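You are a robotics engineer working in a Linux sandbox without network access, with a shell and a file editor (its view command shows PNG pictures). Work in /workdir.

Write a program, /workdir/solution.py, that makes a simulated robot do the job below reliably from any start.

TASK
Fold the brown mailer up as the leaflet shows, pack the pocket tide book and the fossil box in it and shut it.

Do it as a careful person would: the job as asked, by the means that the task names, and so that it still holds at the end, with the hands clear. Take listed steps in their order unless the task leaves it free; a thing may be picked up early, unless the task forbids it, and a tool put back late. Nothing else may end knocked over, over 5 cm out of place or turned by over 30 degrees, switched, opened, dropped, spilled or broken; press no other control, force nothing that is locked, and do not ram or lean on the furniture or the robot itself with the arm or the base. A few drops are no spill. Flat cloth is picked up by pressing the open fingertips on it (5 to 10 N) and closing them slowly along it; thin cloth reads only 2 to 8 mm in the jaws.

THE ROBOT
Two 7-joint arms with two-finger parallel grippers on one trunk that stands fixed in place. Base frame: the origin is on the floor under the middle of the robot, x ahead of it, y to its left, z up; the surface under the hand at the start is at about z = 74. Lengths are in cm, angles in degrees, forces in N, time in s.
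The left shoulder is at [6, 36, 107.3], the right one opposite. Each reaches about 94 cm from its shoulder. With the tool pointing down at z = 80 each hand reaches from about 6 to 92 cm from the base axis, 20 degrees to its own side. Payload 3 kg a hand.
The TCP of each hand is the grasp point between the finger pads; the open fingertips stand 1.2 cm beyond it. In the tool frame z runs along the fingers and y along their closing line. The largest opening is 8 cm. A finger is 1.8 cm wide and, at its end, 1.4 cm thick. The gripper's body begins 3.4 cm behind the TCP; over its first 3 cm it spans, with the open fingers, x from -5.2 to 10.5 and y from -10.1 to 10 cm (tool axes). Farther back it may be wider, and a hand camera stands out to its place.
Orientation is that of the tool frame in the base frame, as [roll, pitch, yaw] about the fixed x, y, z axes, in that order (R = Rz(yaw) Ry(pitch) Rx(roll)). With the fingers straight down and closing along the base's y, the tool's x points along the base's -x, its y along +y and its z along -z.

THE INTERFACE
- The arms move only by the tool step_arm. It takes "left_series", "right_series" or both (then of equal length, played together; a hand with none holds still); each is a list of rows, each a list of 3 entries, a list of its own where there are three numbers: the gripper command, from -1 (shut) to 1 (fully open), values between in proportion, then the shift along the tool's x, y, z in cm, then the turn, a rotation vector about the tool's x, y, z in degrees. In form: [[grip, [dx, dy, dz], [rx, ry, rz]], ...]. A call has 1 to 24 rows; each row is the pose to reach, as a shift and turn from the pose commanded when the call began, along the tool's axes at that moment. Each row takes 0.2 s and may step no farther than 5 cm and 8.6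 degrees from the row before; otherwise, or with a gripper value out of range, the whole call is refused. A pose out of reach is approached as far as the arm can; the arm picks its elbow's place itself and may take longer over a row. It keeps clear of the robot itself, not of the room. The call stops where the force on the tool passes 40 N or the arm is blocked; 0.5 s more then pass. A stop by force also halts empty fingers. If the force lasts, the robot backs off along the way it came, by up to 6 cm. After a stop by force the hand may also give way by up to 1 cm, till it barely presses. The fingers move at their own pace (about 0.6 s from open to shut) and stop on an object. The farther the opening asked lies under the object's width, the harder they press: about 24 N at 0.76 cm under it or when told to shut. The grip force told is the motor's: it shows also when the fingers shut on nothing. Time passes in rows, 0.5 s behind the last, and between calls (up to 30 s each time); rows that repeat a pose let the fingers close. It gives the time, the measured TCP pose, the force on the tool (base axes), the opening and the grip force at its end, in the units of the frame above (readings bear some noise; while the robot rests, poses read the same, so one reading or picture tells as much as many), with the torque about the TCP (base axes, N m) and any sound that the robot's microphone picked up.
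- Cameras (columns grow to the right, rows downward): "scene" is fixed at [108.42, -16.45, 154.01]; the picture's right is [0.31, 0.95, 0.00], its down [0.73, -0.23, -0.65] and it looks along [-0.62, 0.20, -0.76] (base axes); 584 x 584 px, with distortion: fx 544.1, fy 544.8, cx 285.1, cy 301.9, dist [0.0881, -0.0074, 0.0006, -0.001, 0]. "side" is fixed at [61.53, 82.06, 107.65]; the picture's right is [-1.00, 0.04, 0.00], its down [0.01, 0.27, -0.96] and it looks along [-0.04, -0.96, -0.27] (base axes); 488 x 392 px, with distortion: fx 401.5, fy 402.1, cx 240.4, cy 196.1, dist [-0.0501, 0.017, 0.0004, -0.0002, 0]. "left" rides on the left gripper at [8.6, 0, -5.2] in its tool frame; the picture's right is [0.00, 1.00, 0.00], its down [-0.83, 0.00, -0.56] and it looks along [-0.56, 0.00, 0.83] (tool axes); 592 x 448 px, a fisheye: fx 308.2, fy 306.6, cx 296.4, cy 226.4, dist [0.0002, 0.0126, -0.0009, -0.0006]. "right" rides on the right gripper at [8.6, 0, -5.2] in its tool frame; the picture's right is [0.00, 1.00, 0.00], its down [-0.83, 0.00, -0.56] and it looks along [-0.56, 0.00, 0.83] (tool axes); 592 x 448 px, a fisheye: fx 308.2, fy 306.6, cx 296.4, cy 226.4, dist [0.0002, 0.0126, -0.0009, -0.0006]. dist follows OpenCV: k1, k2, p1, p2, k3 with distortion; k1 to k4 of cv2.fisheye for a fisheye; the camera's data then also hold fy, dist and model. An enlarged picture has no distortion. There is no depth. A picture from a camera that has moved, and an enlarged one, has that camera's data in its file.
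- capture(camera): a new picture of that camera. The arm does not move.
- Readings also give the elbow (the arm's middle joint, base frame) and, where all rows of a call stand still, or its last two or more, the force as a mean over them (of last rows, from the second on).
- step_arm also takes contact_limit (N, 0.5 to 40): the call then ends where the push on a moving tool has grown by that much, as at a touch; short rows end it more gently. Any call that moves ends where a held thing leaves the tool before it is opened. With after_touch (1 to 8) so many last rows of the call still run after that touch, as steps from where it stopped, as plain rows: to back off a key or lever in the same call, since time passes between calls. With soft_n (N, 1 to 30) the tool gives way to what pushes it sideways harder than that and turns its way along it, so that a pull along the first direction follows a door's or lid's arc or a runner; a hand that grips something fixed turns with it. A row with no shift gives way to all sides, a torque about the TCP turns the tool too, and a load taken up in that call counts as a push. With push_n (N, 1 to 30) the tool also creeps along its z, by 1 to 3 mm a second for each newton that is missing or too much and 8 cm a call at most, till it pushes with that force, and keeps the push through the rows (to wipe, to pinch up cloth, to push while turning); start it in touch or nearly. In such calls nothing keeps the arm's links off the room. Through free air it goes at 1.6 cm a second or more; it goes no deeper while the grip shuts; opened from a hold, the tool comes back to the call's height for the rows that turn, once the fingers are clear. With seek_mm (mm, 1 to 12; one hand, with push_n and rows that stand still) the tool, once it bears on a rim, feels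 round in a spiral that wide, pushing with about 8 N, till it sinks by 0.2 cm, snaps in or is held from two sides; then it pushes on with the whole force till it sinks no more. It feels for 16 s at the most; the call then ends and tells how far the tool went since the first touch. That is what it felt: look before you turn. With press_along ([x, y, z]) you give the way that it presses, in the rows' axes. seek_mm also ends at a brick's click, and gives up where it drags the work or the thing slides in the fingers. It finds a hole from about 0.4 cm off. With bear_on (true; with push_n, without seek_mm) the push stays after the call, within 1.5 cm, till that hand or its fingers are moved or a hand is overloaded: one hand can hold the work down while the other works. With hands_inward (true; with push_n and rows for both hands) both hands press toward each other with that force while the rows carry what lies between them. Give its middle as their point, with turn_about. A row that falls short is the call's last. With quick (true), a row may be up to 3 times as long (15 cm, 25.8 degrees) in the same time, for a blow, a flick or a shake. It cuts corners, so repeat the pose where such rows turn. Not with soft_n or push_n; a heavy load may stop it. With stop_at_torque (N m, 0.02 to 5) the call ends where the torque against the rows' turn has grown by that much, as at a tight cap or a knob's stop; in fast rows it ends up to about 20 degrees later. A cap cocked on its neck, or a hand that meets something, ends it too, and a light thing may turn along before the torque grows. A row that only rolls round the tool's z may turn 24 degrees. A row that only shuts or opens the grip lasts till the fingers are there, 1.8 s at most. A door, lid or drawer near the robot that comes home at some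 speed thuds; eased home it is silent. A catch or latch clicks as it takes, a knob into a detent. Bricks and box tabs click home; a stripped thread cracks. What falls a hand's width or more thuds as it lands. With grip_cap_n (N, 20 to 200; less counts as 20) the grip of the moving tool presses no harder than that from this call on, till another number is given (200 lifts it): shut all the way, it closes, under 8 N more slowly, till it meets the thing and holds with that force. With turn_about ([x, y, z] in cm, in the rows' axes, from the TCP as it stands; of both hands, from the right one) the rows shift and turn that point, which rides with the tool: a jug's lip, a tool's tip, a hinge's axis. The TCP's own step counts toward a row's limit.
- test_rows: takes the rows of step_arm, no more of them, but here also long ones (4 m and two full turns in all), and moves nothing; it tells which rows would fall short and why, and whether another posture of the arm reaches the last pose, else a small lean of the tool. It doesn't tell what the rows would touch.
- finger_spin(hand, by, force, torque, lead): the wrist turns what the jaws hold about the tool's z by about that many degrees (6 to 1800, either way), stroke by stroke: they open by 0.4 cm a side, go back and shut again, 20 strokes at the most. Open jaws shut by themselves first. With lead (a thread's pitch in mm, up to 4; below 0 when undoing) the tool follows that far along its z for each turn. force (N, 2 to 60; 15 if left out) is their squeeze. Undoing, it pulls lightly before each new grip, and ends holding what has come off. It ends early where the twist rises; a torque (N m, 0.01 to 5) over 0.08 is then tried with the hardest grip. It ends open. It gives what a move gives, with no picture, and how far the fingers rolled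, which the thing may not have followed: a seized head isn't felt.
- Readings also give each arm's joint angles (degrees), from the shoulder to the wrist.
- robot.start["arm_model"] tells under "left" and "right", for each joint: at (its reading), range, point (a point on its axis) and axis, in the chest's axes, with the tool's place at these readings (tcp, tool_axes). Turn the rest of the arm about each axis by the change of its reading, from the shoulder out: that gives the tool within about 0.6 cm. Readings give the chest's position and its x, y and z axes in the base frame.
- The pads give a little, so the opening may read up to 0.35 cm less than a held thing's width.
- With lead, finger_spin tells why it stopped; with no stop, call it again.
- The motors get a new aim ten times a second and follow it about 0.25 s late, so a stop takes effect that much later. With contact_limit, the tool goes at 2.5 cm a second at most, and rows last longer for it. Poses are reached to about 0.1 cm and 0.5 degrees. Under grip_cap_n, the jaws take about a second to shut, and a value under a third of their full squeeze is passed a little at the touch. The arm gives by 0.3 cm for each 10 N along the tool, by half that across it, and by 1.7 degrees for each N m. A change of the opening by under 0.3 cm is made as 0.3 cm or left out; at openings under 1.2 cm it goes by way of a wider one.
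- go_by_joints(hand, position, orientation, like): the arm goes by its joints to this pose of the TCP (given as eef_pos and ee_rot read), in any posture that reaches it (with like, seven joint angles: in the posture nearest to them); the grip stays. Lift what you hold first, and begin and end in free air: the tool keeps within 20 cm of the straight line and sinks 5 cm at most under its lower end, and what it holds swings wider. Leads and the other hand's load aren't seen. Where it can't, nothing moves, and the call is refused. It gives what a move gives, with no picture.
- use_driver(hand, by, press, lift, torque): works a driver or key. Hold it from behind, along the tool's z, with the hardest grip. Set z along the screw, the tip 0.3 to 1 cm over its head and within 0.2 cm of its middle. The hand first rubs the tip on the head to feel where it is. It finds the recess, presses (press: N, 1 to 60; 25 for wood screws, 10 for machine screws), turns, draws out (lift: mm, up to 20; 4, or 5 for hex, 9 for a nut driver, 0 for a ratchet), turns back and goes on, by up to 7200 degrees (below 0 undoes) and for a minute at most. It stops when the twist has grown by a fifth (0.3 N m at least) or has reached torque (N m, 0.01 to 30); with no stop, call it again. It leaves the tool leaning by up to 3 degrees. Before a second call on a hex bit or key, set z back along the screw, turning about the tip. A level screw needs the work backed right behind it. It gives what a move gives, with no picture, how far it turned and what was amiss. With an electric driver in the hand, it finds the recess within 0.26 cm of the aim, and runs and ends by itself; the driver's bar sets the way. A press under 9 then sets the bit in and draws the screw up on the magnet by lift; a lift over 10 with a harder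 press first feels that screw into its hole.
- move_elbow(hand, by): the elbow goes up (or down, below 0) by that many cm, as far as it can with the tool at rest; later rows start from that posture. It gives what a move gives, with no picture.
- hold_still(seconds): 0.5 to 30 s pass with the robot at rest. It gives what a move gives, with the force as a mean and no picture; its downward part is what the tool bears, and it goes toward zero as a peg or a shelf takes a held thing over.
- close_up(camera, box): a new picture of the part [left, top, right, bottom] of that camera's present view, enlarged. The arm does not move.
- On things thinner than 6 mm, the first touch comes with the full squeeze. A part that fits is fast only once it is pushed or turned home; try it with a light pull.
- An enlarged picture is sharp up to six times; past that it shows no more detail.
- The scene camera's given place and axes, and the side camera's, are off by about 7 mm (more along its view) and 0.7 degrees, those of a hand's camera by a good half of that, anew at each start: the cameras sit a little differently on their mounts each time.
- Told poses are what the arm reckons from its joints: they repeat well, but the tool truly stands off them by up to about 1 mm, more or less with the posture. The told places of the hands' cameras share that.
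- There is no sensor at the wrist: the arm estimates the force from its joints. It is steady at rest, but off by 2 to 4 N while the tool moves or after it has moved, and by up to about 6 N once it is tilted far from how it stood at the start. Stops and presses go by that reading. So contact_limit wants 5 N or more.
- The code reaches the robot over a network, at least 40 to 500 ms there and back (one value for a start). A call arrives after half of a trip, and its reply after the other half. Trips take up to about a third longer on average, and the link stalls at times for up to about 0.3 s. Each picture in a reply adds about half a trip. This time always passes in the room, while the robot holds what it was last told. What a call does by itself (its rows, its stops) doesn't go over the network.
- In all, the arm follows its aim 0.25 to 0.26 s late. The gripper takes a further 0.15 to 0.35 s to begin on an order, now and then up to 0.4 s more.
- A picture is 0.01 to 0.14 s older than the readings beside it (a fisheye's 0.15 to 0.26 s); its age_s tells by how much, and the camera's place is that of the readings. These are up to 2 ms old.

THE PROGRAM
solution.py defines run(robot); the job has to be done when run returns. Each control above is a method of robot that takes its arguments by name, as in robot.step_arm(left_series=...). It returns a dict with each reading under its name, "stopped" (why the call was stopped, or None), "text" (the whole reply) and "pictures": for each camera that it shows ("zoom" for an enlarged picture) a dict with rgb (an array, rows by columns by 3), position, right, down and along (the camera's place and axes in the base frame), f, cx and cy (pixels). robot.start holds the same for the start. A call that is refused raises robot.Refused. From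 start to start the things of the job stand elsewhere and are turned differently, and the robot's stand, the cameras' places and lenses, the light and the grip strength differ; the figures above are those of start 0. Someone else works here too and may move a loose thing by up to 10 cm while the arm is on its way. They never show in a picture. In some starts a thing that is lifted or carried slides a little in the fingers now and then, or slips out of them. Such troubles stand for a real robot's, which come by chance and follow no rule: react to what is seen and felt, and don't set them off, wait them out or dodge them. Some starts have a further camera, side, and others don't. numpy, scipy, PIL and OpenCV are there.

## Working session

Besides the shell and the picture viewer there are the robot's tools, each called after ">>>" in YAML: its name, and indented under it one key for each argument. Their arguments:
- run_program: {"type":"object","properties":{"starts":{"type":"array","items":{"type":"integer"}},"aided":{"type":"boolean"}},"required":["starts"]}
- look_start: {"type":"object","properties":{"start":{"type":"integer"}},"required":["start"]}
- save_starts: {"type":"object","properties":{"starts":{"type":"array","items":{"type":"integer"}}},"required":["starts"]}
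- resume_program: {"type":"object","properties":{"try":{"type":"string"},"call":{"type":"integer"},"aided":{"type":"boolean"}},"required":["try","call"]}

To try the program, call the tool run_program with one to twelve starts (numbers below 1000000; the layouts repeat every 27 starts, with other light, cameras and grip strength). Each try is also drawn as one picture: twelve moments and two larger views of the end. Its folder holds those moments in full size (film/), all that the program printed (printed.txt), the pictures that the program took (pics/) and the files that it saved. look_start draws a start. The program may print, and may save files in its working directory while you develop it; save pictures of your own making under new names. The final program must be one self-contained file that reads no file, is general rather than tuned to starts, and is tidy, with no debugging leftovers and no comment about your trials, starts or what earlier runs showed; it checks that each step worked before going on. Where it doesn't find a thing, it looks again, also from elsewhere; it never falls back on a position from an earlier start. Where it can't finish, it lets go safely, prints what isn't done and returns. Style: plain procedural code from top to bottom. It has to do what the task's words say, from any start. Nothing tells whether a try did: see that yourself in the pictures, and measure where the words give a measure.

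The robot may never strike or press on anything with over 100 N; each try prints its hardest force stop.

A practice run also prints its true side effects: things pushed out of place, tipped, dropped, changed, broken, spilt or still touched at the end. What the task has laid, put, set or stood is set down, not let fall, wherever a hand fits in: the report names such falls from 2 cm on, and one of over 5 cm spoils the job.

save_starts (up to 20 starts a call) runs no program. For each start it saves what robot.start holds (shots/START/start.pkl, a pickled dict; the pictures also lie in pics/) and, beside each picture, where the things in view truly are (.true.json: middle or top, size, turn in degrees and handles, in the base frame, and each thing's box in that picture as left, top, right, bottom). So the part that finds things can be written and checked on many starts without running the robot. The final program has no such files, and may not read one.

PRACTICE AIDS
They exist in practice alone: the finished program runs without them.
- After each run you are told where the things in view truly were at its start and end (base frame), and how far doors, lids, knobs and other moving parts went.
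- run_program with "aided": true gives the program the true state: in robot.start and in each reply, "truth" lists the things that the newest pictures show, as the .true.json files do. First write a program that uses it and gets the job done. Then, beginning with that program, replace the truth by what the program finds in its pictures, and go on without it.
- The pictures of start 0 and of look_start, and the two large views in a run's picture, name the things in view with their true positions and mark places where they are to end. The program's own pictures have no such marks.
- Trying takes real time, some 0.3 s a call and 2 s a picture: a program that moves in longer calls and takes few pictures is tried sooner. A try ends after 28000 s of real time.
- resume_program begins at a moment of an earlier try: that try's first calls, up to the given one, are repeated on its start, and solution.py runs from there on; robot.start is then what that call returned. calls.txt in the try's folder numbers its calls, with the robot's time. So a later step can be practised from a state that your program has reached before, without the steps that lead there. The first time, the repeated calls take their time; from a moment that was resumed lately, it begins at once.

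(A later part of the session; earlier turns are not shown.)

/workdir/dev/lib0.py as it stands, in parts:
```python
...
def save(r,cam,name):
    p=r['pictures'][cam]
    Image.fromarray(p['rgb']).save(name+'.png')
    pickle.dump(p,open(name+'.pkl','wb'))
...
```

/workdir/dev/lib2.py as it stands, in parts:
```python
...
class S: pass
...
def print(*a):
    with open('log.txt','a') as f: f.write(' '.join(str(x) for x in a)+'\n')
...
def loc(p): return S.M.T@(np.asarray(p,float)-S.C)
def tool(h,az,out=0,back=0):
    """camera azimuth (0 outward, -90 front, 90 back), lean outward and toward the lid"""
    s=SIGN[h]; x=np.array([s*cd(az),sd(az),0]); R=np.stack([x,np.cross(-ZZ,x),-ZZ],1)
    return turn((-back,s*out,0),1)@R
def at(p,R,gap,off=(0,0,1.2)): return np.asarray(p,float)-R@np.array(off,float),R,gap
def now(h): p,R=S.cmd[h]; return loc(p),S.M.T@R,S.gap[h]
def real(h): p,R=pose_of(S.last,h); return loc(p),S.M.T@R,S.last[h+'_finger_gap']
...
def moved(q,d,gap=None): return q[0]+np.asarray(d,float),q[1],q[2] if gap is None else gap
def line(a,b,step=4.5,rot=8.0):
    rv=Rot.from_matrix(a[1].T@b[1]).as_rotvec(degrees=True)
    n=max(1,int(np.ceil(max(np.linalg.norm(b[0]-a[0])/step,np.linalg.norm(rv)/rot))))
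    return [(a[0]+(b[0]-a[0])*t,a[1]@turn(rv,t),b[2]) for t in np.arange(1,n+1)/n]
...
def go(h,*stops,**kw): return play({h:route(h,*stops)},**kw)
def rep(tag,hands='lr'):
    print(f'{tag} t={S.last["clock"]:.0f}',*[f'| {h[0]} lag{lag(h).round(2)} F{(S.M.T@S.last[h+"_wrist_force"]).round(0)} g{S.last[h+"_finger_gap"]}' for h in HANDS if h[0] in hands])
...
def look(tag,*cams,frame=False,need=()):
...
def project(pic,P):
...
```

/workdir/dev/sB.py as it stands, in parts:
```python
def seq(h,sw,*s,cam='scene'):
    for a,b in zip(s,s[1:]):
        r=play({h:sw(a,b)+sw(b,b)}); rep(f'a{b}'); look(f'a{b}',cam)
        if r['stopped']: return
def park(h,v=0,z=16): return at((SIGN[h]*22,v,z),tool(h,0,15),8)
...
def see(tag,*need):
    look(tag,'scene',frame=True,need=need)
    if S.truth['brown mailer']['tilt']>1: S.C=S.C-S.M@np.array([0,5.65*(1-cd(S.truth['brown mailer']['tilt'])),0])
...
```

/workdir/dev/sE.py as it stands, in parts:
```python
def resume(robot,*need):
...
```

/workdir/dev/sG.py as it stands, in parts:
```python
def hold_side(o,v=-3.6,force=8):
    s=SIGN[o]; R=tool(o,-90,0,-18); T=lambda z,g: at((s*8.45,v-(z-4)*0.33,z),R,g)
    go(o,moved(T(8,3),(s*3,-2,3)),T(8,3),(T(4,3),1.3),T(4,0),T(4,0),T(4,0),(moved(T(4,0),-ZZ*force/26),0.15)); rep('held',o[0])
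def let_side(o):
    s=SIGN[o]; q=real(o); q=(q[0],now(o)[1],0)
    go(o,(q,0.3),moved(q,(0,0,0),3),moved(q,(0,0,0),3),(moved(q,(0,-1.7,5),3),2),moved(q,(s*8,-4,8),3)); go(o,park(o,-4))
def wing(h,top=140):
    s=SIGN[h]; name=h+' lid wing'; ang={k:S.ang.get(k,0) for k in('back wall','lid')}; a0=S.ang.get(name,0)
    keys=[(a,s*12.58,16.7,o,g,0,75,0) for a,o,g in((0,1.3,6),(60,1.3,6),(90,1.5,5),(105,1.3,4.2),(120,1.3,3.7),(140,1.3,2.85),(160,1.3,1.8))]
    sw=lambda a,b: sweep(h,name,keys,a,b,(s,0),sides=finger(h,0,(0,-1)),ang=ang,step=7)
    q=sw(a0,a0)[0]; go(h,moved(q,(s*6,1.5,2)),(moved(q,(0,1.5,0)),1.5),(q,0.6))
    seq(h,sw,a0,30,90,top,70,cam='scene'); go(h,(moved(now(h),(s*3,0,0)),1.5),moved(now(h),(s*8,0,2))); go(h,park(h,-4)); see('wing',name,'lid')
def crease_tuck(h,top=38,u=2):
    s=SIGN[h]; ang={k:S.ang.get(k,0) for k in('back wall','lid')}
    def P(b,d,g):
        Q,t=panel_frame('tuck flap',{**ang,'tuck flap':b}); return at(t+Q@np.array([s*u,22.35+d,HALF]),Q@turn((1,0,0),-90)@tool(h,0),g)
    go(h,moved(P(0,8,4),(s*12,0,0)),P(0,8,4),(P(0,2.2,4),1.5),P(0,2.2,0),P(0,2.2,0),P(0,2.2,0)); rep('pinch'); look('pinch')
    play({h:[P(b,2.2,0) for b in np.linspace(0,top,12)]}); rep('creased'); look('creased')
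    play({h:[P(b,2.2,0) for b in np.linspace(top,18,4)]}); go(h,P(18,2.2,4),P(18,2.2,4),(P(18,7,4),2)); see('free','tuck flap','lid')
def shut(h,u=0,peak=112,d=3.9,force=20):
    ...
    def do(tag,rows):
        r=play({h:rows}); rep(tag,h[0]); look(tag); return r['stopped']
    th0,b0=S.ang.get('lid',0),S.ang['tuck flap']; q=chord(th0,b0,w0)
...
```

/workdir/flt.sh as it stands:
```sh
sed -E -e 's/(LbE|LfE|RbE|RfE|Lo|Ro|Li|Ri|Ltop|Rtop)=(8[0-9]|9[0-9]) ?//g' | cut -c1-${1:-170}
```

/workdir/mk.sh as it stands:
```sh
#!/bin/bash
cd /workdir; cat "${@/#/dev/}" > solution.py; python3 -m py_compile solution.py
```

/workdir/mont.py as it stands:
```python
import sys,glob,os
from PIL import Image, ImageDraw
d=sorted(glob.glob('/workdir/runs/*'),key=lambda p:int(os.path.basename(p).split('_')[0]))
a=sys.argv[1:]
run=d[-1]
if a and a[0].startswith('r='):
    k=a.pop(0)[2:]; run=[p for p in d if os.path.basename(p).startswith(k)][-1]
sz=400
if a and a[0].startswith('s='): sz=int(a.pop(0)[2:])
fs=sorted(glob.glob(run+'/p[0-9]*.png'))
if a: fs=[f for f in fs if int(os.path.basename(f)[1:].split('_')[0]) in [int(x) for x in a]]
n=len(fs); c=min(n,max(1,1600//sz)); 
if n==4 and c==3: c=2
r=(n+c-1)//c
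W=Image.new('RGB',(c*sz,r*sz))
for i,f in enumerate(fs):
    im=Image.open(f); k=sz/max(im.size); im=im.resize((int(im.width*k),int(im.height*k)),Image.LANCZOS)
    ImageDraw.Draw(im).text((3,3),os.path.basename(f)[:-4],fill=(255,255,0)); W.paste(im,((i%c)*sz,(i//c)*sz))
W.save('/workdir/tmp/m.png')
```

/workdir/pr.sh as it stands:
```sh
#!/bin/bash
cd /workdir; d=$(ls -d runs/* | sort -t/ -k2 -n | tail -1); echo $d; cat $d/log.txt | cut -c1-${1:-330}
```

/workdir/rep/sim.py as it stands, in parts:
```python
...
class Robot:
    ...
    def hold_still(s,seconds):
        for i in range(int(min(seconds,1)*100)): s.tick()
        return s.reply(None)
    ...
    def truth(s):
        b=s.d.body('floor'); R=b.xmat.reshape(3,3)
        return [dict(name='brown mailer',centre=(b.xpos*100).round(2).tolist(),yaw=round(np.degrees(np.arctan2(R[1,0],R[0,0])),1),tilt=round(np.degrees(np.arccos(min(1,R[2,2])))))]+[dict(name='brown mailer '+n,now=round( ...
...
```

```bash
cd /workdir && ./pr.sh 300 | ./flt.sh
```

```text
runs/055_start0
state from /workdir/runs/054_start0/state.pkl 552.0
  [0 r] M[0.  0.  0.1] y-100.0 t0 ?
held t=561 | r lag[-0.06  0.06  0.26] F[2. 2. 5.] g0.94
  [1 h] M[-0.2  -0.03  0.1 ] y-100.0 t0 b=89 f=90 ?
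a30 t=568 | l lag[ 0.1  -0.01 -0.04] F[-0.  5.  0.] g5.95 | r lag[-0.11  0.03  0.26] F[4. 0. 7.] g0.94
  [2 a30] M[-0.08 -0.12  0.2 ] y-99.0 t0 b=91 f=90 LW=14 lid=5 
a90 t=572 | l lag[ 0.11 -0.02 -0.05] F[-1.  5. -1.] g4.9 | r lag[-0.05  0.03  0.25] F[ 5. -2.  9.] g0.94
  [3 a90] M[0.  0.  0.3] y-100.0 t1 b=91 f=90 LW=91 lid=4 
a140 t=576 | l lag[ 0.13  0.03 -0.11] F[-1.  4. -1.] g2.83 | r lag[-0.08  0.06  0.24] F[3. 1. 8.] g0.94
  [4 a140] M[0.08 0.12 0.2 ] y-100.0 t1 b=90 f=90 LW=142 
a70 t=580 | l lag[ 0.1  -0.04 -0.11] F[ 0.  4. -1.] g5.71 | r lag[-0.11  0.07  0.24] F[3. 1. 6.] g0.94
  [5 a70] M[0.  0.  0.2] y-100.0 t0 b=90 f=90 LW=77 
  [6 wing] M[0.  0.  0.2] y-100.0 t0 b=90 f=90 LW=77 ?
  [7 x] M[0.  0.  0.1] y-100.0 t0 LW=77 ?
held t=598 | l lag[0.09 0.03 0.19] F[-0. -2.  5.] g0.94
  [8 h] M[0.1  0.02 0.2 ] y-100.0 t0 b=90 f=90 Li=100 LW=77 ?
a30 t=605 | l lag[0.1  0.02 0.18] F[-1. -2.  7.] g0.94 | r lag[-0.01  0.04  0.  ] F[6. 1. 3.] g5.98
  [9 a30] M[ 0.13 -0.18  0.2 ] y-101.0 t0 b=91 f=90 Li=100 LW=77 lid=5 RW=16 
a90 t=609 | l lag[0.   0.   0.19] F[-3. -2.  6.] g0.94 | r lag[ 0.04  0.04 -0.01] F[10.  1.  1.] g5.0
  [10 a90] M[ 0.02 -0.1   0.3 ] y-100.0 t1 f=90 Li=100 LW=77 lid=5 RW=90 
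a140 t=613 | l lag[0.02 0.04 0.18] F[-1. -2.  6.] g0.94 | r lag[-0.01 -0.01  0.03] F[ 8. -1.  2.] g2.83
  [11 a140] M[-0.12  0.08  0.2 ] y-100.0 t0 b=90 f=90 Li=100 LW=77 RW=141 
a70 t=617 | l lag[0.04 0.04 0.17] F[-2. -1.  7.] g0.94 | r lag[-0.03  0.01  0.  ] F[5. 1. 3.] g5.71
  [12 a70] M[0.  0.  0.2] y-100.0 t0 f=90 Li=100 LW=77 RW=77 
  [13 wing] M[0.  0.  0.2] y-100.0 t0 b=90 f=90 Li=100 LW=77 RW=77 ?
pinch t=627 | l lag[0.01 0.01 0.18] F[-2. -2.  7.] g0.94 | r lag[-0.01 -0.06  0.04] F[ 2. -0. -1.] g0.28
  [14 pinch] M[0.  0.  0.2] y-100.0 t0 b=90 f=90 Li=100 LW=77 RW=77 
creased t=631 | l lag[0.02 0.05 0.17] F[-0.  1.  3.] g0.94 | r lag[-0.04 -0.08  0.11] F[ 3. -0.  2.] g0.28
  [15 creased] M[-0.02  0.1   0.2 ] y-100.0 t0 b=89 f=90 Li=100 LW=77 lid=2 RW=77 tuck=35
  [16 free] M[0.  0.  0.1] y-100.0 t0 b=90 f=90 Li=100 LW=77 RW=77 tuck=15 ?
  [17 y] M[0.  0.  0.1] y-100.0 t0 b=90 LW=77 RW=77 tuck=15 ?
chord t=650 | r lag[-0.06 -0.05  0.2 ] F[2. 1. 3.] g7.0
  [18 chord] M[-0.07  0.39  0.1 ] y-100.0 t0 b=90 f=90 LW=77 lid=7 RW=77 tuck=86
V t=653 | r lag[0.   0.03 0.17] F[1. 1. 2.] g4.51
  [19 V] M[-0.07  0.39  0.1 ] y-100.0 t0 b=91 f=90 LW=77 lid=12 RW=77 tuck=111
V40 t=657 | r lag[-0.03  0.1   0.25] F[3. 2. 5.] g4.55
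  [20 V40] M[-0.1  -1.74  0.1 ] y-100.0 t0 b=91 f=90 LW=78 lid=23 RW=78 
  !! stopped in row 8 (right hand): the force on the tool passed its limit at 44 N (the readings are from after the stop); the commanded pose is now the measured one
V62 t=660 | r lag[0. 0. 0.] F[ 3. -1.  6.] g4.62
  [21 V62] M[-0.22 -2.78  0.2 ] y-100.0 t0 b=91 f=90 LW=77 lid=21 RW=77 
  !! stopped in row 2 (right hand): the force on the tool passed its limit at 63 N (the readings are from after the stop); the commanded pose is now the measured one
V69 t=662 | r lag[0. 0. 0.] F[1. 4. 5.] g4.51
  [22 V69] M[-0.25 -3.19  0.2 ] y-100.0 t0 b=91 f=90 LW=77 lid=22 RW=77 tuck=94
  !! stopped in row 2 (right hand): the force on the tool passed its limit at 55 N (the readings are from after the stop); the commanded pose is now the measured one
open t=664 | r lag[0. 0. 0.] F[ 2. -2.  3.] g5.0
  [23 open] M[-0.27 -3.09  0.2 ] y-100.0 t0 b=91 f=90 LW=77 lid=24 RW=77 tuck=94
  !! stopped in row 3 (right hand): the force on the tool passed its limit at 47 N (the readings are from after the stop); the commanded pose is now the measured one
down t=666 | r lag[0. 0. 0.] F[3. 1. 2.] g6.61
  [24 down] M[-0.32 -2.8   0.2 ] y-100.0 t0 b=91 f=90 LW=76 lid=23 RW=77 tuck=97
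pressed t=668 | r lag[-0.06 -0.17  0.57] F[ 5. -4. 16.] g8.01
  [25 pressed] M[-0.43 -2.72  0.3 ] y-100.0 t1 b=91 f=90 LW=76 lid=27 RW=77 tuck=96
  [26 shut] M[-0.43 -2.72  0.2 ] y-100.0 t0 LW=73 RW=77 tuck=73 ?lid
  [29 end] M[0.  0.  0.2] y-100.0 t0 LW=73 RW=77 tuck=73
```

```bash
cd /workdir && python3 - <<'E'
import json
j=json.load(open('shots/0/pics/000_scene.true.json'))
print(type(j), list(j)[:5] if isinstance(j,dict) else '')
L=[v for v in j.values() if isinstance(v,list)][0] if isinstance(j,dict) else j
for t in L:
    if any(k in t['name'] for k in('book','fossil','inside','left lid wing')): print(t)
s=open('dev/sG.py').read()
s=s.replace("def wing(h,top=140)","def wing(h,top=166)").replace("(160,1.3,1.8))]","(160,1.3,1.75),(175,1.3,0.8))]").replace("seq(h,sw,a0,30,90,top,70,cam='scene')","seq(h,sw,a0,top,85,cam='scene')")
s+='''
def pack(h,name,width,u,zrel):
    s=SIGN[h]; t=S.truth[name]; p=loc(t['centre']); yaw=t['yaw']-np.degrees(np.arctan2(S.M[1,0],S.M[0,0]))
    long=yaw if t['size'][0]>t['size'][1] else yaw+90
    az=(long if s>0 else 180-long); az=(az+135)%180-135; R=tool(h,az); P=lambda z,g: at((p[0],p[1],z),R,g)
    go(h,P(12,8),(P(4,8),2.5),(P(1.5,8),1),P(1.5,0),P(1.5,0),P(1.5,0)); rep('grip',h[0])
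    R=tool(h,-90); Q=lambda z,g,du=0: at((s*(u-du),0,z),R,g)
    go(h,(P(8.5,0),2),(Q(8.5,0),3)); rep('over',h[0]); go(h,(Q(zrel+0.6,0),1)); rep('low',h[0]); look('low'); r=go(h,(Q(zrel-0.5,0),0.2),contact_limit=6); rep(f'touch {real(h)[0]}',h[0])
    z=real(h)[0][2]-1.2+0.1; go(h,Q(z,0),Q(z,width+0.7,0.3),Q(z,width+0.7,0.3),(Q(z+2,width+0.7,0.5),0.7),(Q(9,width+0.7,0.5),2)); look('packed',h); print(loc(S.truth[name]['centre']),S.truth[name]['yaw'],S.truth[name]['tilt'])
    go(h,park(h,-4)); see('p')
'''
open('dev/sG.py','w').write(s)
E
cat > dev/t.py <<'E'
def lid():
    hold_side('right'); look('h','right',frame=True); wing('left'); let_side('right'); see('x'); hold_side('left'); look('h','left',frame=True); wing('right')
    crease_tuck('right'); let_side('left'); see('y','tuck flap','lid','back wall'); shut('right')
def run(robot):
    resume(robot); S.ang['back wall']=89; pack('left','pocket tide book',5.2,2.7,1.7); pack('right','fossil box',4.8,2.9,2.0)
    lid(); robot.hold_still(seconds=20); look('end','left','right','scene')
E
sed -i "s/        r=play({h:rows}); rep(tag,h\[0\]); look(tag); return r\['stopped'\]/        r=play({h:rows}); rep(tag,h[0]); look(tag); assert not r['stopped']/" dev/sG.py; ./mk.sh lib2.py sB.py sE.py sG.py t.py
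```

```text
<class 'dict'> ['time_s', 'things']
{'name': 'pocket tide book', 'centre': [64.6, 28.4, 75.6], 'size': [7.6, 5.2, 1.7], 'yaw': 113.0, 'tilt': 0, 'foot_top_z': [74.8, 76.5], 'box': [425, 330, 477, 376]}
{'name': 'brown mailer inside', 'top': [50.0, 3.8, 74.3], 'size': [13.2, 8.6], 'yaw': -98.0}
{'name': 'fossil box', 'centre': [55.1, -28.9, 75.6], 'size': [6.6, 4.8, 1.7], 'yaw': -147.0, 'tilt': 0, 'foot_top_z': [74.8, 76.5], 'box': [89, 371, 139, 417]}
{'name': 'brown mailer left lid wing', 'centre': [67.9, 11.1, 74.1], 'handles': [[69.4, 13.0, 74.1]], 'moves': 'turns', 'axis': [0.99, -0.14, 0.0], 'pivot': [67.4, 9.0, 74.1], 'now': 0.0, 'shut_open': [90.0, 0.0], 'box': [347, 373, 388, 426]}
```

>>> resume_program:
  try: "054_start0"
  call: 321
  aided: true

```text
start 0: the program crashed; ended at 605 s after 25 calls; force stops 0; side effects: mailer back is still touched; picture: runs/056_start0/film.png
truly, at the start (base frame, cm): brown mailer middle [49.6, 3.9, 74.1], turned -98.0 degrees; pocket tide book middle [64.6, 28.4, 75.6], turned 113.0 degrees; brown mailer inside top [50.0, 3.8, 74.3], turned -98.0 degrees; fossil box middle [55.1, -28.9, 75.6], turned -147.0 degrees; brown mailer left inner wall middle [52.2, 22.0, 74.1], turned to 0.0 degrees (shut 90.0, open 0.0); brown mailer left wall top middle [51.7, 18.8, 74.1], turned to 0.0 degrees (shut 90.0, open 0.0); brown mailer left outer wall middle [51.3, 15.5, 74.1], turned to -0.0 degrees (shut 90.0, open 0.0); brown mailer left back ear middle [59.5, 13.5, 74.1], turned to 0.0 degrees (shut 90.0, open 0.0); loan board middle [64.6, 28.4, 74.4], turned 29.0 degrees; brown mailer left front ear middle [42.8, 15.9, 74.1], turned to -0.0 degrees (shut 90.0, open 0.0); brown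 mailer left lid wing middle [67.9, 11.1, 74.1], turned to 0.0 degrees (shut 90.0, open 0.0); brown mailer right back ear middle [56.4, -8.2, 74.1], turned to 0.0 degrees (shut 90.0, open 0.0); brown mailer back wall middle [58.1, 2.6, 74.1], turned to -0.0 degrees (shut 90.0, open 0.0); brown mailer right lid wing middle [65.1, -8.4, 74.1], turned to 0.0 degrees (shut 90.0, open 0.0); brown mailer right inner wall middle [46.9, -14.3, 74.1], turned to 0.0 degrees (shut 90.0, open 0.0); brown mailer right wall top middle [47.4, -11.1, 74.1], turned to 0.0 degrees (shut 90.0, open 0.0)
truly, at the end (base frame, cm): brown mailer middle [14.0, 10.3, 15.3], turned -56.0 degrees; pocket tide book middle [50.4, 6.4, 74.8], turned 170.0 degrees; brown mailer inside top [13.9, 10.2, 14.8], turned -56.0 degrees; fossil box middle [40.0, -8.8, 74.8], turned -173.0 degrees; loan board middle [55.1, -28.9, 74.4], turned 116.0 degrees; loan board middle [64.6, 28.4, 74.4], turned 29.0 degrees
truly, parts that move: brown mailer left inner wall turns from 90 (shut) to 0 (open) degrees: 0 at the start, 0 to 98.9 on the way, 98.8 at the end; brown mailer left wall top turns from 90 (shut) to 0 (open) degrees: 0 at the start, 0 to 80.4 on the way, 80.4 at the end; brown mailer left outer wall turns from 90 (shut) to 0 (open) degrees: -0 at the start, -0 to 89.6 on the way, 89.6 at the end; brown mailer left back ear turns from 90 (shut) to 0 (open) degrees: 0 at the start, 0 to 89.5 on the way, 89.5 at the end; brown mailer left front ear turns from 90 (shut) to 0 (open) degrees: -0 at the start, -0 to 89.5 on the way, 89.5 at the end; brown mailer left lid wing turns from 90 (shut) to 0 (open) degrees: 0 at the start, 0 to 2 on the way, 1.4 at the end; brown mailer right back ear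 turns from 90 (shut) to 0 (open) degrees: 0 at the start, 0 to 89.5 on the way, 89.5 at the end; brown mailer back wall turns from 90 (shut) to 0 (open) degrees: -0 at the start, -0 to 90.9 on the way, 90.9 at the end
Traceback (most recent call last):
  File "solution.py", line 387, in run
    lid(); robot.hold_still(seconds=20); look('end','left','right','scene')
    ~~~^^
  File "solution.py", line 383, in lid
    hold_side('right'); look('h','right',frame=True); wing('left'); let_side('right'); see('x'); hold_side('left'); look('h','left',frame=True); wing('right')
                                                      ~~~~^^^^^^^^
  File "solution.py", line 341, in wing
    seq(h,sw,a0,top,85,cam='scene'); go(h,(moved(now(h),(s*3,0,0)),1.5),moved(now(h),(s*8,0,2))); go(h,park(h,-4)); see('wing',name,'lid')
    ~~~^^^^^^^^^^^^^^^^^^^^^^^^^^^^
  File "solution.py", line 183, in seq
    r=play({h:sw(a,b)+sw(b,b)}); rep(f'a{b}'); look(f'a{b}',cam)
  File "solution.py", line 78, in play
    r=S.last=note(S.robot.step_arm(**a,**kw))
                  ~~~~~~~~~~~~~~~~^^^^^^^^^^
Refused: row 1 steps farther than a row can; nothing moved
```

```bash
cd /workdir && ./pr.sh 300 | ./flt.sh
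```

```text
runs/056_start0
state from /workdir/runs/054_start0/state.pkl 552.0
  [0 r] M[0.  0.  0.1] y-100.0 t0 ?
grip t=560 | l lag[0.05 0.01 0.11] F[ 1. -2. -1.] g5.14
over t=564 | l lag[ 0.09 -0.02 -0.12] F[-0. -0. -2.] g5.14
low t=566 | l lag[ 0.05 -0.   -0.18] F[-1. -0. -1.] g5.14
  [1 low] M[12.43 -7.15  0.1 ] y-91.0 t0 LW=2 lid=2 
touch [-2.67  0.06  2.29] t=569 | l lag[ 0.03  0.06 -0.11] F[-0. -1. -2.] g5.14
  [2 packed] M[12.45 -7.25  0.1 ] y-91.0 t0 
[-2.43 -0.02  0.8 ] 170.0 0
  [3 p] M[11.72 -8.29  0.1 ] y-83.0 t0 b=91 f=90 ?
grip t=582 | r lag[-0.03  0.06 -0.05] F[ 3.  1. -2.] g4.65
over t=585 | r lag[ 0.01  0.02 -0.07] F[ 3. -1. -3.] g4.65
low t=587 | r lag[-0.03  0.1   0.1 ] F[4. 0. 4.] g4.65
  [4 low] M[-11.59  -7.44   0.2 ] y-87.0 t0 b=91 f=90 lid=2 RW=4 
  !! stopped in row 3 (right hand): the force on the tool changed by as much as was asked; the commanded pose now lies on the row's line, as far along as the tool got
touch [2.82 0.08 3.76] t=589 | r lag[0. 0. 0.] F[ 3.  1. -1.] g4.65
  !! heard: thud
  SOUND ['heard: thud'] ['stopped', 'text', 'clock', 'chest position', 'chest axes', 'heard', 'truth', 'pictures']
  [5 packed] M[-19.11 -23.55 -58.7 ] y-57.0 t120 
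[ 2.7  -0.13  0.8 ] -173.0 0
  [6 p] M[-19.42 -23.61 -58.7 ] y-56.0 t121  ?
  !! right hand out of reach, approached as far as the arm can: row 2 (row 2: joint 4 at its end (1 is at the shoulder); short by 0.4 cm and 1.0 degrees)
held t=600 | r lag[0. 0. 0.] F[ 1. -1. -1.] g3.04
  [7 h] M[  0.     8.56 -58.7 ] y-56.0 t121  ?
  !! left hand out of reach, approached as far as the arm can: row 5 (row 5: joint 4 at its end (1 is at the shoulder); short by 3.6 cm and 7.0 degrees)
  !! left hand out of reach, approached as far as the arm can: row 1 (row 1: joint 4 at its end (1 is at the shoulder); short by 3.3 cm and 7.0 degrees)
```

```bash
cd /workdir && python3 - <<'E'
s=open('dev/sG.py').read()
s=s.replace("go(h,(P(8.5,0),2),(Q(8.5,0),3)); rep('over',h[0]); go(h,(Q(zrel+0.6,0),1)); rep('low',h[0]); look('low');","go(h,(P(5,0),2),at((s*26,-2,5),R,0),at((s*16,-2,8.5),R,0),(moved(Q(8.5,0),(0,-2,0)),3),Q(8.5,0)); rep('over',h[0]); go(h,(Q(zrel+0.6,0),1)); rep('low',h[0]); look('low'); assert np.linalg.norm(loc(S.truth['brown mailer']['centre']))<1;")
s=s.replace("(Q(9,width+0.7,0.5),2)); look('packed',h)","(Q(9,width+0.7,0.5),2),moved(Q(9,width+0.7),(0,-3,0))); look('packed',h)").replace("go(h,park(h,-4)); see('p')","go(h,moved(now(h),(s*19,-1,6))); go(h,park(h,-4)); see('p')")
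open('dev/sG.py','w').write(s)
E
./mk.sh lib2.py sB.py sE.py sG.py t.py
```

```text
(no output)
```

>>> resume_program:
  try: "054_start0"
  call: 321
  aided: true

```text
start 0: the program ran to its end; ended at 760 s after 83 calls; force stops 0; side effects: none; picture: runs/057_start0/film.png
truly, at the start (base frame, cm): brown mailer middle [49.6, 3.9, 74.1], turned -98.0 degrees; pocket tide book middle [64.6, 28.4, 75.6], turned 113.0 degrees; brown mailer inside top [50.0, 3.8, 74.3], turned -98.0 degrees; fossil box middle [55.1, -28.9, 75.6], turned -147.0 degrees; brown mailer left inner wall middle [52.2, 22.0, 74.1], turned to 0.0 degrees (shut 90.0, open 0.0); brown mailer left wall top middle [51.7, 18.8, 74.1], turned to 0.0 degrees (shut 90.0, open 0.0); brown mailer left outer wall middle [51.3, 15.5, 74.1], turned to -0.0 degrees (shut 90.0, open 0.0); brown mailer left back ear middle [59.5, 13.5, 74.1], turned to 0.0 degrees (shut 90.0, open 0.0); loan board middle [64.6, 28.4, 74.4], turned 29.0 degrees; brown mailer left front ear middle [42.8, 15.9, 74.1], turned to -0.0 degrees (shut 90.0, open 0.0); brown mailer left lid wing middle [67.9, 11.1, 74.1], turned to 0.0 degrees (shut 90.0, open 0.0); brown mailer right back ear middle [56.4, -8.2, 74.1], turned to 0.0 degrees (shut 90.0, open 0.0); brown mailer back wall middle [58.1, 2.6, 74.1], turned to -0.0 degrees (shut 90.0, open 0.0); brown mailer right lid wing middle [65.1, -8.4, 74.1], turned to 0.0 degrees (shut 90.0, open 0.0); brown mailer right inner wall middle [46.9, -14.3, 74.1], turned to 0.0 degrees (shut 90.0, open 0.0); brown mailer right wall top middle [47.4, -11.1, 74.1], turned to 0.0 degrees (shut 90.0, open 0.0)
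truly, at the end (base frame, cm): brown mailer middle [50.1, 4.2, 74.1], turned -100.0 degrees; pocket tide book middle [50.3, 6.6, 75.1], turned 169.0 degrees; fossil box middle [49.5, 1.4, 75.1], turned 168.0 degrees; brown mailer right wall top middle [48.5, -4.2, 80.1], turned to 81.6 degrees (shut 90.0, open 0.0); brown mailer left wall top middle [51.6, 12.6, 80.1], turned to 81.3 degrees (shut 90.0, open 0.0); brown mailer right front ear middle [45.4, -3.6, 77.0], turned to 89.5 degrees (shut 90.0, open 0.0); brown mailer right outer wall middle [48.5, -4.5, 77.1], turned to 89.6 degrees (shut 90.0, open 0.0); brown mailer left outer wall middle [51.6, 12.9, 77.1], turned to 89.6 degrees (shut 90.0, open 0.0); brown mailer right inner wall middle [48.6, -3.8, 77.2], turned to 97.6 degrees (shut 90.0, open 0.0); brown mailer left inner wall middle [51.5, 12.2, 77.3], turned to 97.9 degrees (shut 90.0, open 0.0); brown mailer right lid wing middle [48.8, -3.3, 77.6], turned to 91.5 degrees (shut 90.0, open 0.0); brown mailer left lid wing middle [51.5, 11.8, 77.7], turned to 90.6 degrees (shut 90.0, open 0.0); brown mailer right back ear middle [51.6, -4.7, 76.9], turned to 89.5 degrees (shut 90.0, open 0.0); loan board middle [64.6, 28.4, 74.4], turned 29.0 degrees; loan board middle [55.1, -28.9, 74.4], turned 116.0 degrees; brown mailer lid middle [50.1, 4.2, 79.8], turned to 91.3 degrees (shut 90.0, open 0.0)
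truly, parts that move: brown mailer left inner wall turns from 90 (shut) to 0 (open) degrees: 0 at the start, 0 to 99.1 on the way, 97.9 at the end; brown mailer left wall top turns from 90 (shut) to 0 (open) degrees: 0 at the start, 0 to 81.3 on the way, 81.3 at the end; brown mailer left outer wall turns from 90 (shut) to 0 (open) degrees: -0 at the start, -0 to 90.3 on the way, 89.6 at the end; brown mailer left back ear turns from 90 (shut) to 0 (open) degrees: 0 at the start, 0 to 89.5 on the way, 89.5 at the end; brown mailer left front ear turns from 90 (shut) to 0 (open) degrees: -0 at the start, -0 to 89.9 on the way, 89.5 at the end; brown mailer left lid wing turns from 90 (shut) to 0 (open) degrees: 0 at the start, 0 to 166 on the way, 90.6 at the end; brown mailer right back ear turns from 90 (shut) to 0 (open) degrees: 0 at the start, 0 to 90 on the way, 89.5 at the end; brown mailer back wall turns from 90 (shut) to 0 (open) degrees: -0 at the start, -0 to 91.3 on the way, 91.1 at the end
```

```bash
cd /workdir && ./pr.sh 300 | ./flt.sh
```

```text
runs/057_start0
state from /workdir/runs/054_start0/state.pkl 552.0
  [0 r] M[0.  0.  0.1] y-100.0 t0 ?
grip t=560 | l lag[ 0.07 -0.01  0.11] F[ 1. -2. -0.] g5.14
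over t=565 | l lag[ 0.12  0.03 -0.14] F[ 0. -1. -1.] g5.14
low t=567 | l lag[ 0.03 -0.02 -0.13] F[ 1. -1. -1.] g5.14
  [1 low] M[0.  0.  0.1] y-100.0 t0 b=89 f=90 
  !! stopped in row 6 (left hand): the force on the tool changed by as much as was asked; the commanded pose now lies on the row's line, as far along as the tool got
touch [-2.68  0.06  2.77] t=570 | l lag[0. 0. 0.] F[ 0. -2.  0.] g5.14
  [2 packed] M[0.  0.  0.1] y-100.0 t0 b=89 f=90 
[-2.42 -0.12  1.1 ] 170.0 0
  [3 p] M[0.  0.  0.1] y-100.0 t0 ?
grip t=584 | r lag[ 0.03 -0.05 -0.03] F[ 2. -1. -2.] g4.65
over t=589 | r lag[ 0.01 -0.02 -0.07] F[ 3.  1. -1.] g4.65
low t=591 | r lag[ 0.02  0.01 -0.02] F[ 0.  0. -1.] g4.65
  [4 low] M[0.  0.  0.1] y-100.0 t0 b=89 f=90 
  !! stopped in row 5 (right hand): the force on the tool changed by as much as was asked; the commanded pose now lies on the row's line, as far along as the tool got
touch [2.9  0.   3.21] t=594 | r lag[0. 0. 0.] F[3. 0. 0.] g4.65
  [5 packed] M[0.  0.  0.1] y-100.0 t0 b=89 f=90 
[2.63 0.06 1.1 ] 170.0 0
  [6 p] M[0.  0.  0.1] y-100.0 t0 ?
held t=609 | r lag[-0.02 -0.06  0.25] F[ 3. -1.  4.] g0.94
  [7 h] M[-0.12  0.08  0.1 ] y-100.0 t0 b=89 f=90 ?
a166 t=622 | l lag[-0.01 -0.04 -0.  ] F[-1.  2. -0.] g1.33 | r lag[-0.01 -0.06  0.23] F[ 3. -2.  4.] g0.94
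  [8 a166] M[0.1  0.02 0.1 ] y-100.0 t0 b=90 f=90 LW=166 lid=-2 
a85 t=626 | l lag[-0.02 -0.02 -0.03] F[ 0.  3. -1.] g5.18 | r lag[-0.02 -0.05  0.23] F[ 3. -1.  4.] g0.94
  [9 a85] M[0.1  0.02 0.1 ] y-100.0 t0 f=90 LW=91 
  [10 wing] M[0.  0.  0.2] y-100.0 t0 b=90 f=90 LW=91 ?
  [11 x] M[0.  0.  0.1] y-100.0 t0 LW=91 ?
held t=644 | l lag[ 0.02 -0.02  0.24] F[-0. -1.  4.] g0.94
  [12 h] M[0.1  0.02 0.1 ] y-100.0 t0 b=90 f=90 LW=91 ?
a166 t=657 | l lag[-0.05 -0.01  0.19] F[-1. -0.  3.] g0.94 | r lag[-0.04 -0.03  0.01] F[ 7. -1.  2.] g1.26
  [13 a166] M[-0.12  0.08  0.2 ] y-99.0 t0 b=90 f=90 LW=91 RW=167 
a85 t=661 | l lag[-0.02  0.01  0.18] F[-1. -1.  4.] g0.94 | r lag[-0.06 -0.05  0.01] F[ 2. -1.  2.] g5.25
  [14 a85] M[-0.02  0.1   0.2 ] y-100.0 t0 f=90 LW=91 RW=92 
  [15 wing] M[-0.02  0.1   0.2 ] y-100.0 t0 b=90 f=90 LW=91 RW=92 ?
pinch t=672 | l lag[-0.04  0.02  0.17] F[-1. -1.  4.] g0.94 | r lag[-0.11 -0.04 -0.02] F[1. 0. 0.] g0.28
  [16 pinch] M[-0.1  -0.02  0.2 ] y-100.0 t0 b=90 f=90 LW=91 RW=92 
creased t=677 | l lag[-0.01  0.06  0.17] F[-1.  0.  4.] g0.94 | r lag[-0.1  -0.16  0.09] F[ 5. -2.  3.] g0.28
  [17 creased] M[0.  0.  0.1] y-100.0 t0 b=89 f=90 LW=91 lid=2 RW=92 tuck=36
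  [18 free] M[-0.1  -0.02  0.1 ] y-100.0 t0 b=90 f=90 LW=91 RW=92 tuck=16 ?
  [19 y] M[0.  0.  0.1] y-100.0 t0 b=90 LW=91 RW=92 tuck=16 ?
chord t=696 | r lag[-0.19 -0.02  0.1 ] F[ 2. -0.  2.] g7.0
  [20 chord] M[-0.02  0.1   0.1 ] y-100.0 t0 b=90 f=90 LW=91 lid=6 RW=92 tuck=89
V t=701 | r lag[-0.14  0.04  0.05] F[2. 1. 3.] g4.58
  [21 V] M[0.  0.  0.1] y-100.0 t0 b=91 f=90 LW=91 lid=9 RW=92 tuck=115
V40 t=704 | r lag[-0.12  0.03  0.06] F[3. 1. 4.] g4.62
  [22 V40] M[ 0.03 -0.2   0.1 ] y-100.0 t0 b=91 f=90 LW=91 lid=36 RW=92 
V62 t=707 | r lag[-0.16  0.03  0.03] F[ 1. -0.  1.] g4.58
  [23 V62] M[0.1  0.02 0.1 ] y-100.0 t0 b=91 f=90 LW=91 lid=60 RW=92 
V69 t=710 | r lag[-0.1   0.07  0.24] F[3. 1. 8.] g4.55
  [24 V69] M[-0.05  0.3   0.1 ] y-100.0 t0 b=91 f=90 LW=91 lid=67 RW=92 
open t=712 | r lag[-0.11  0.06  0.01] F[1. 2. 2.] g6.58
  [25 open] M[-0.13  0.18  0.1 ] y-100.0 t0 b=91 f=89 LW=91 lid=71 RW=92 
down t=716 | r lag[-0.17  0.12 -0.03] F[2. 1. 0.] g7.91
  [26 down] M[-0.08 -0.12  0.1 ] y-100.0 t0 b=91 f=89 LW=91 lid=90 RW=92 
pressed t=719 | r lag[-0.19  0.1   0.48] F[ 4.  0. 12.] g7.91
  [27 pressed] M[-0.08 -0.12  0.1 ] y-100.0 t0 b=91 f=89 LW=91 lid=91 RW=92 
  [28 shut] M[-0.08 -0.12  0.1 ] y-100.0 t0 LW=91 RW=92 ?lid
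  [31 end] M[0.  0.  0.1] y-100.0 t0 LW=91 lid=91 RW=92 
```

```bash
cd /workdir && python3 mont.py s=520 5 29 30
```

```text
(no output)
```

View /workdir/tmp/m.png

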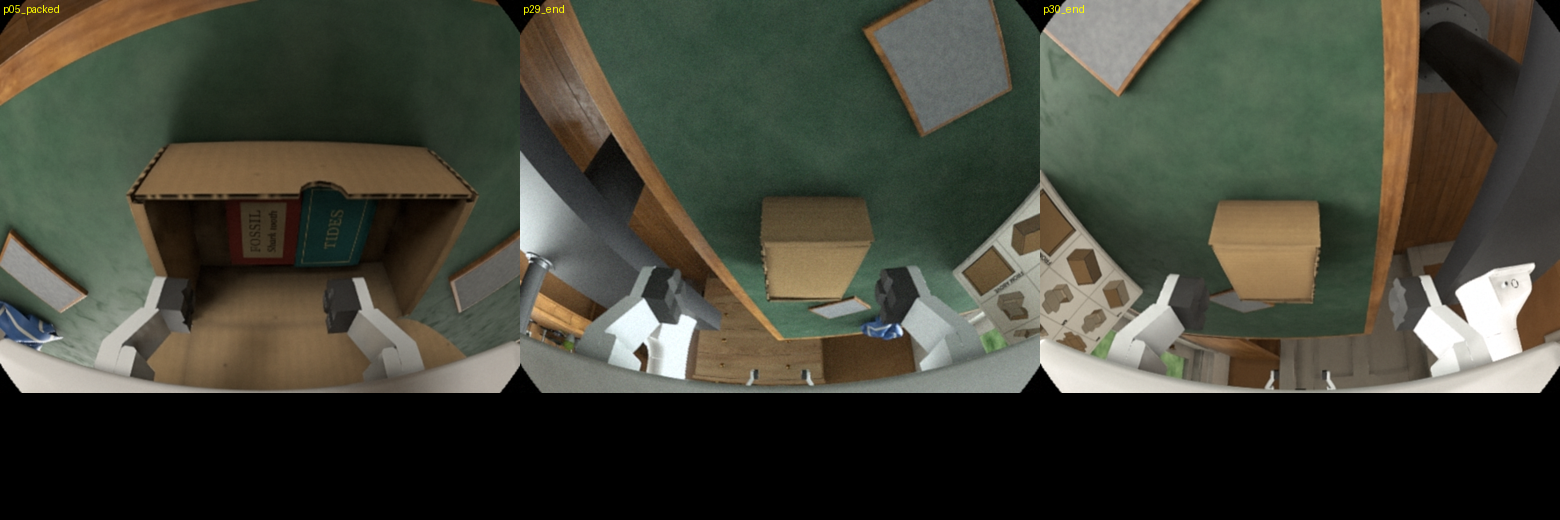

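View /workdir/runs/057_start0/film.png

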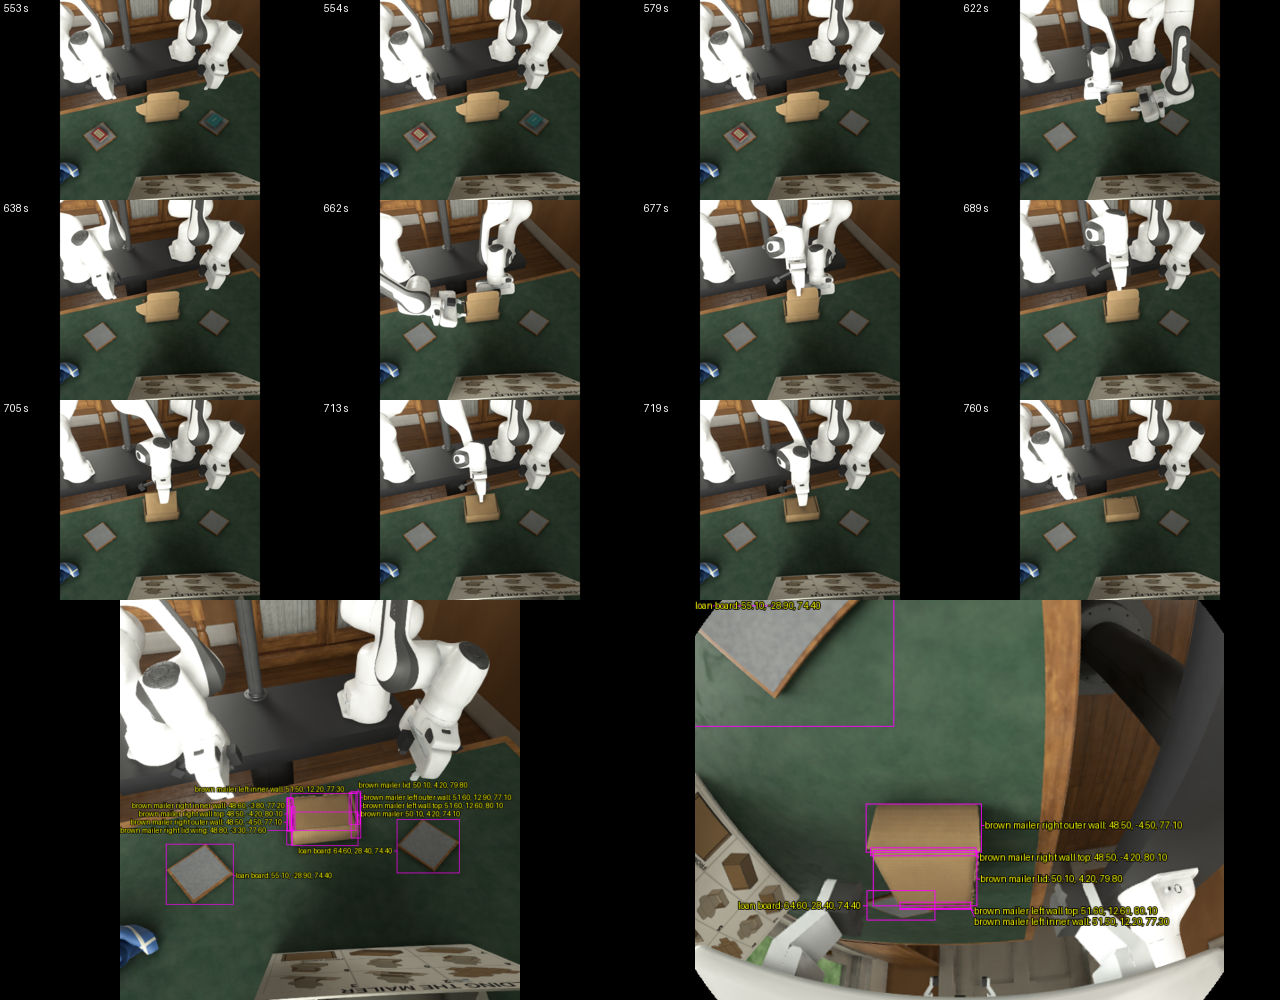

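```bash
cd /workdir && cat > tmp/lay.py <<'E'
import sys,json,pickle,numpy as np,cv2
sys.path.insert(0,'dev'); from cam import project
from PIL import Image
ims=[]
for n in range(14):
    st=pickle.load(open(f'shots/{n}/start.pkl','rb')); pic=st['pictures']['scene']
    X,Y=np.meshgrid(np.arange(105,20,-1/2.4),np.arange(62,-62,-1/2.4),indexing='ij')
    q=project(pic,np.stack([X,Y,X*0+74],-1)).astype(np.float32); im=cv2.remap(pic['rgb'],q[...,0],q[...,1],1)
    T={}
    import glob
    for f in glob.glob(f'shots/{n}/pics/*.true.json'):
        for t in json.load(open(f))['things']: T[t['name']+str(t.get('centre'))]=t
    s=''
    for t in T.values():
        if t['name'] in('brown mailer','loan board','pocket tide book','fossil box'): s+=f" {t['name'].split()[-1]}{t['centre']} {t['yaw']:.0f}"
    print(n,[st[h+'_eef_pos'] for h in('left','right')],np.round(pic['position']),s)
    for x in(40,60,80): cv2.line(im,(0,int((105-x)*2.4)),(8,int((105-x)*2.4)),(255,255,0),1)
    cv2.line(im,(149,196),(149,204),(255,255,0),1); cv2.putText(im,str(n),(12,14),0,0.5,(255,255,0),1); ims.append(im)
ims.append(ims[0]*0)
Image.fromarray(np.vstack([np.hstack(ims[i*5:i*5+5]) for i in range(3)])).save('tmp/m.png')
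E
python3 tmp/lay.py | cut -c1-290
```

```text
0 [[56.57, 20.75, 98.88], [57.79, -16.18, 103.24]] [108. -16. 154.]  mailer[49.6, 3.9, 74.1] -98 book[64.6, 28.4, 75.6] 113 box[55.1, -28.9, 75.6] -147 board[64.6, 28.4, 74.4] 29
1 [[56.38, 11.41, 106.68], [46.55, -33.83, 100.83]] [ 37.  57. 148.]  mailer[63.6, -12.7, 74.1] -26 book[66.8, 25.9, 75.6] -135 box[61.9, -37.5, 75.6] -15 board[61.9, -37.5, 74.4] -112 board[66.8, 25.9, 74.4] 141
2 [[52.55, 26.61, 104.67], [52.95, -21.23, 97.66]] [100. -40. 162.]  mailer[53.9, 5.7, 74.1] -121 book[60.0, 34.4, 75.6] -162 box[58.8, -32.4, 75.6] -3 board[58.8, -32.4, 74.4] -100 board[60.0, 34.4, 74.4] 114
3 [[53.56, 26.15, 102.88], [58.7, -14.71, 104.34]] [ 28. -92. 215.]  mailer[70.6, 2.2, 74.1] 84 book[72.7, 40.7, 75.6] 125 box[70.2, -26.4, 75.6] 13 board[70.2, -26.4, 74.4] -84
4 [[53.66, 24.6, 103.16], [55.56, -20.17, 98.47]] [  4.  85. 169.]  mailer[48.2, 1.3, 74.1] -86 book[58.4, 36.8, 75.6] 102 box[54.7, -29.5, 75.6] -62 board[54.7, -29.5, 74.4] -159 board[58.4, 36.8, 74.4] 18
5 [[50.46, 37.25, 98.92], [60.67, -16.25, 102.89]] [ -19. -155.  190.]  mailer[60.3, 12.8, 74.1] -74 book[70.4, 36.7, 75.6] -157 box[74.4, -21.6, 75.6] -47 board[70.4, 36.7, 74.4] 119 board[74.4, -21.6, 74.4] -144
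6 [[50.73, 12.53, 105.78], [56.71, -25.8, 98.9]] [  3. -89. 159.]  mailer[53.9, -6.5, 74.1] -73 book[67.5, 23.3, 75.6] 110 box[59.9, -39.3, 75.6] 126 board[59.9, -39.3, 74.4] 29
7 [[49.28, 38.2, 104.65], [64.72, -21.09, 101.58]] [108.  46. 162.]  mailer[58.2, 11.3, 74.1] -84 book[69.9, 43.0, 75.6] -30 box[61.7, -22.6, 75.6] -144 board[61.7, -22.6, 74.4] 119 board[69.9, 43.0, 74.4] -114
8 [[44.88, 40.64, 106.81], [61.45, -4.12, 97.35]] [ 57.  81. 146.]  mailer[48.7, 18.8, 74.1] -94 book[62.6, 46.0, 75.6] -9 box[64.3, -10.2, 75.6] -139 board[64.3, -10.2, 74.4] 124
9 [[48.11, 28.99, 98.98], [56.84, -14.87, 99.88]] [102.  44. 157.]  mailer[54.8, 12.2, 74.1] -63 book[58.2, 41.6, 75.6] -156 box[70.1, -19.3, 75.6] -134 board[70.1, -19.3, 74.4] 129 board[58.2, 41.6, 74.4] 120
10 [[47.78, 19.6, 99.26], [38.27, -62.89, 99.41]] [ 39. -86. 155.]  mailer[56.3, 3.2, 74.1] -84 book[69.4, 36.0, 75.6] -130 box[69.2, -28.3, 75.6] 57 board[69.4, 36.0, 74.4] 146
11 [[56.02, 40.39, 106.06], [62.0, -19.05, 107.84]] [ 45. -86. 159.]  mailer[53.6, 12.6, 74.1] -94 book[70.4, 34.1, 75.6] 110 box[69.0, -18.8, 75.6] 17 board[69.0, -18.8, 74.4] -80 board[70.4, 34.1, 74.4] 26
12 [[50.58, 33.79, 99.89], [56.18, -20.6, 103.96]] [ 31. 100. 165.]  mailer[50.1, 5.9, 74.1] -96 book[56.7, 35.7, 75.6] 145 box[61.5, -22.2, 75.6] 71 board[56.7, 35.7, 74.4] 61 board[61.5, -22.2, 74.4] -26
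13 [[54.26, 28.57, 98.15], [47.85, -7.79, 100.94]] [ 91. -45. 159.]  mailer[51.2, 9.9, 74.1] -117 book[61.9, 39.3, 75.6] 119 box[52.1, -31.4, 75.6] -112 board[61.9, 39.3, 74.4] 35
```

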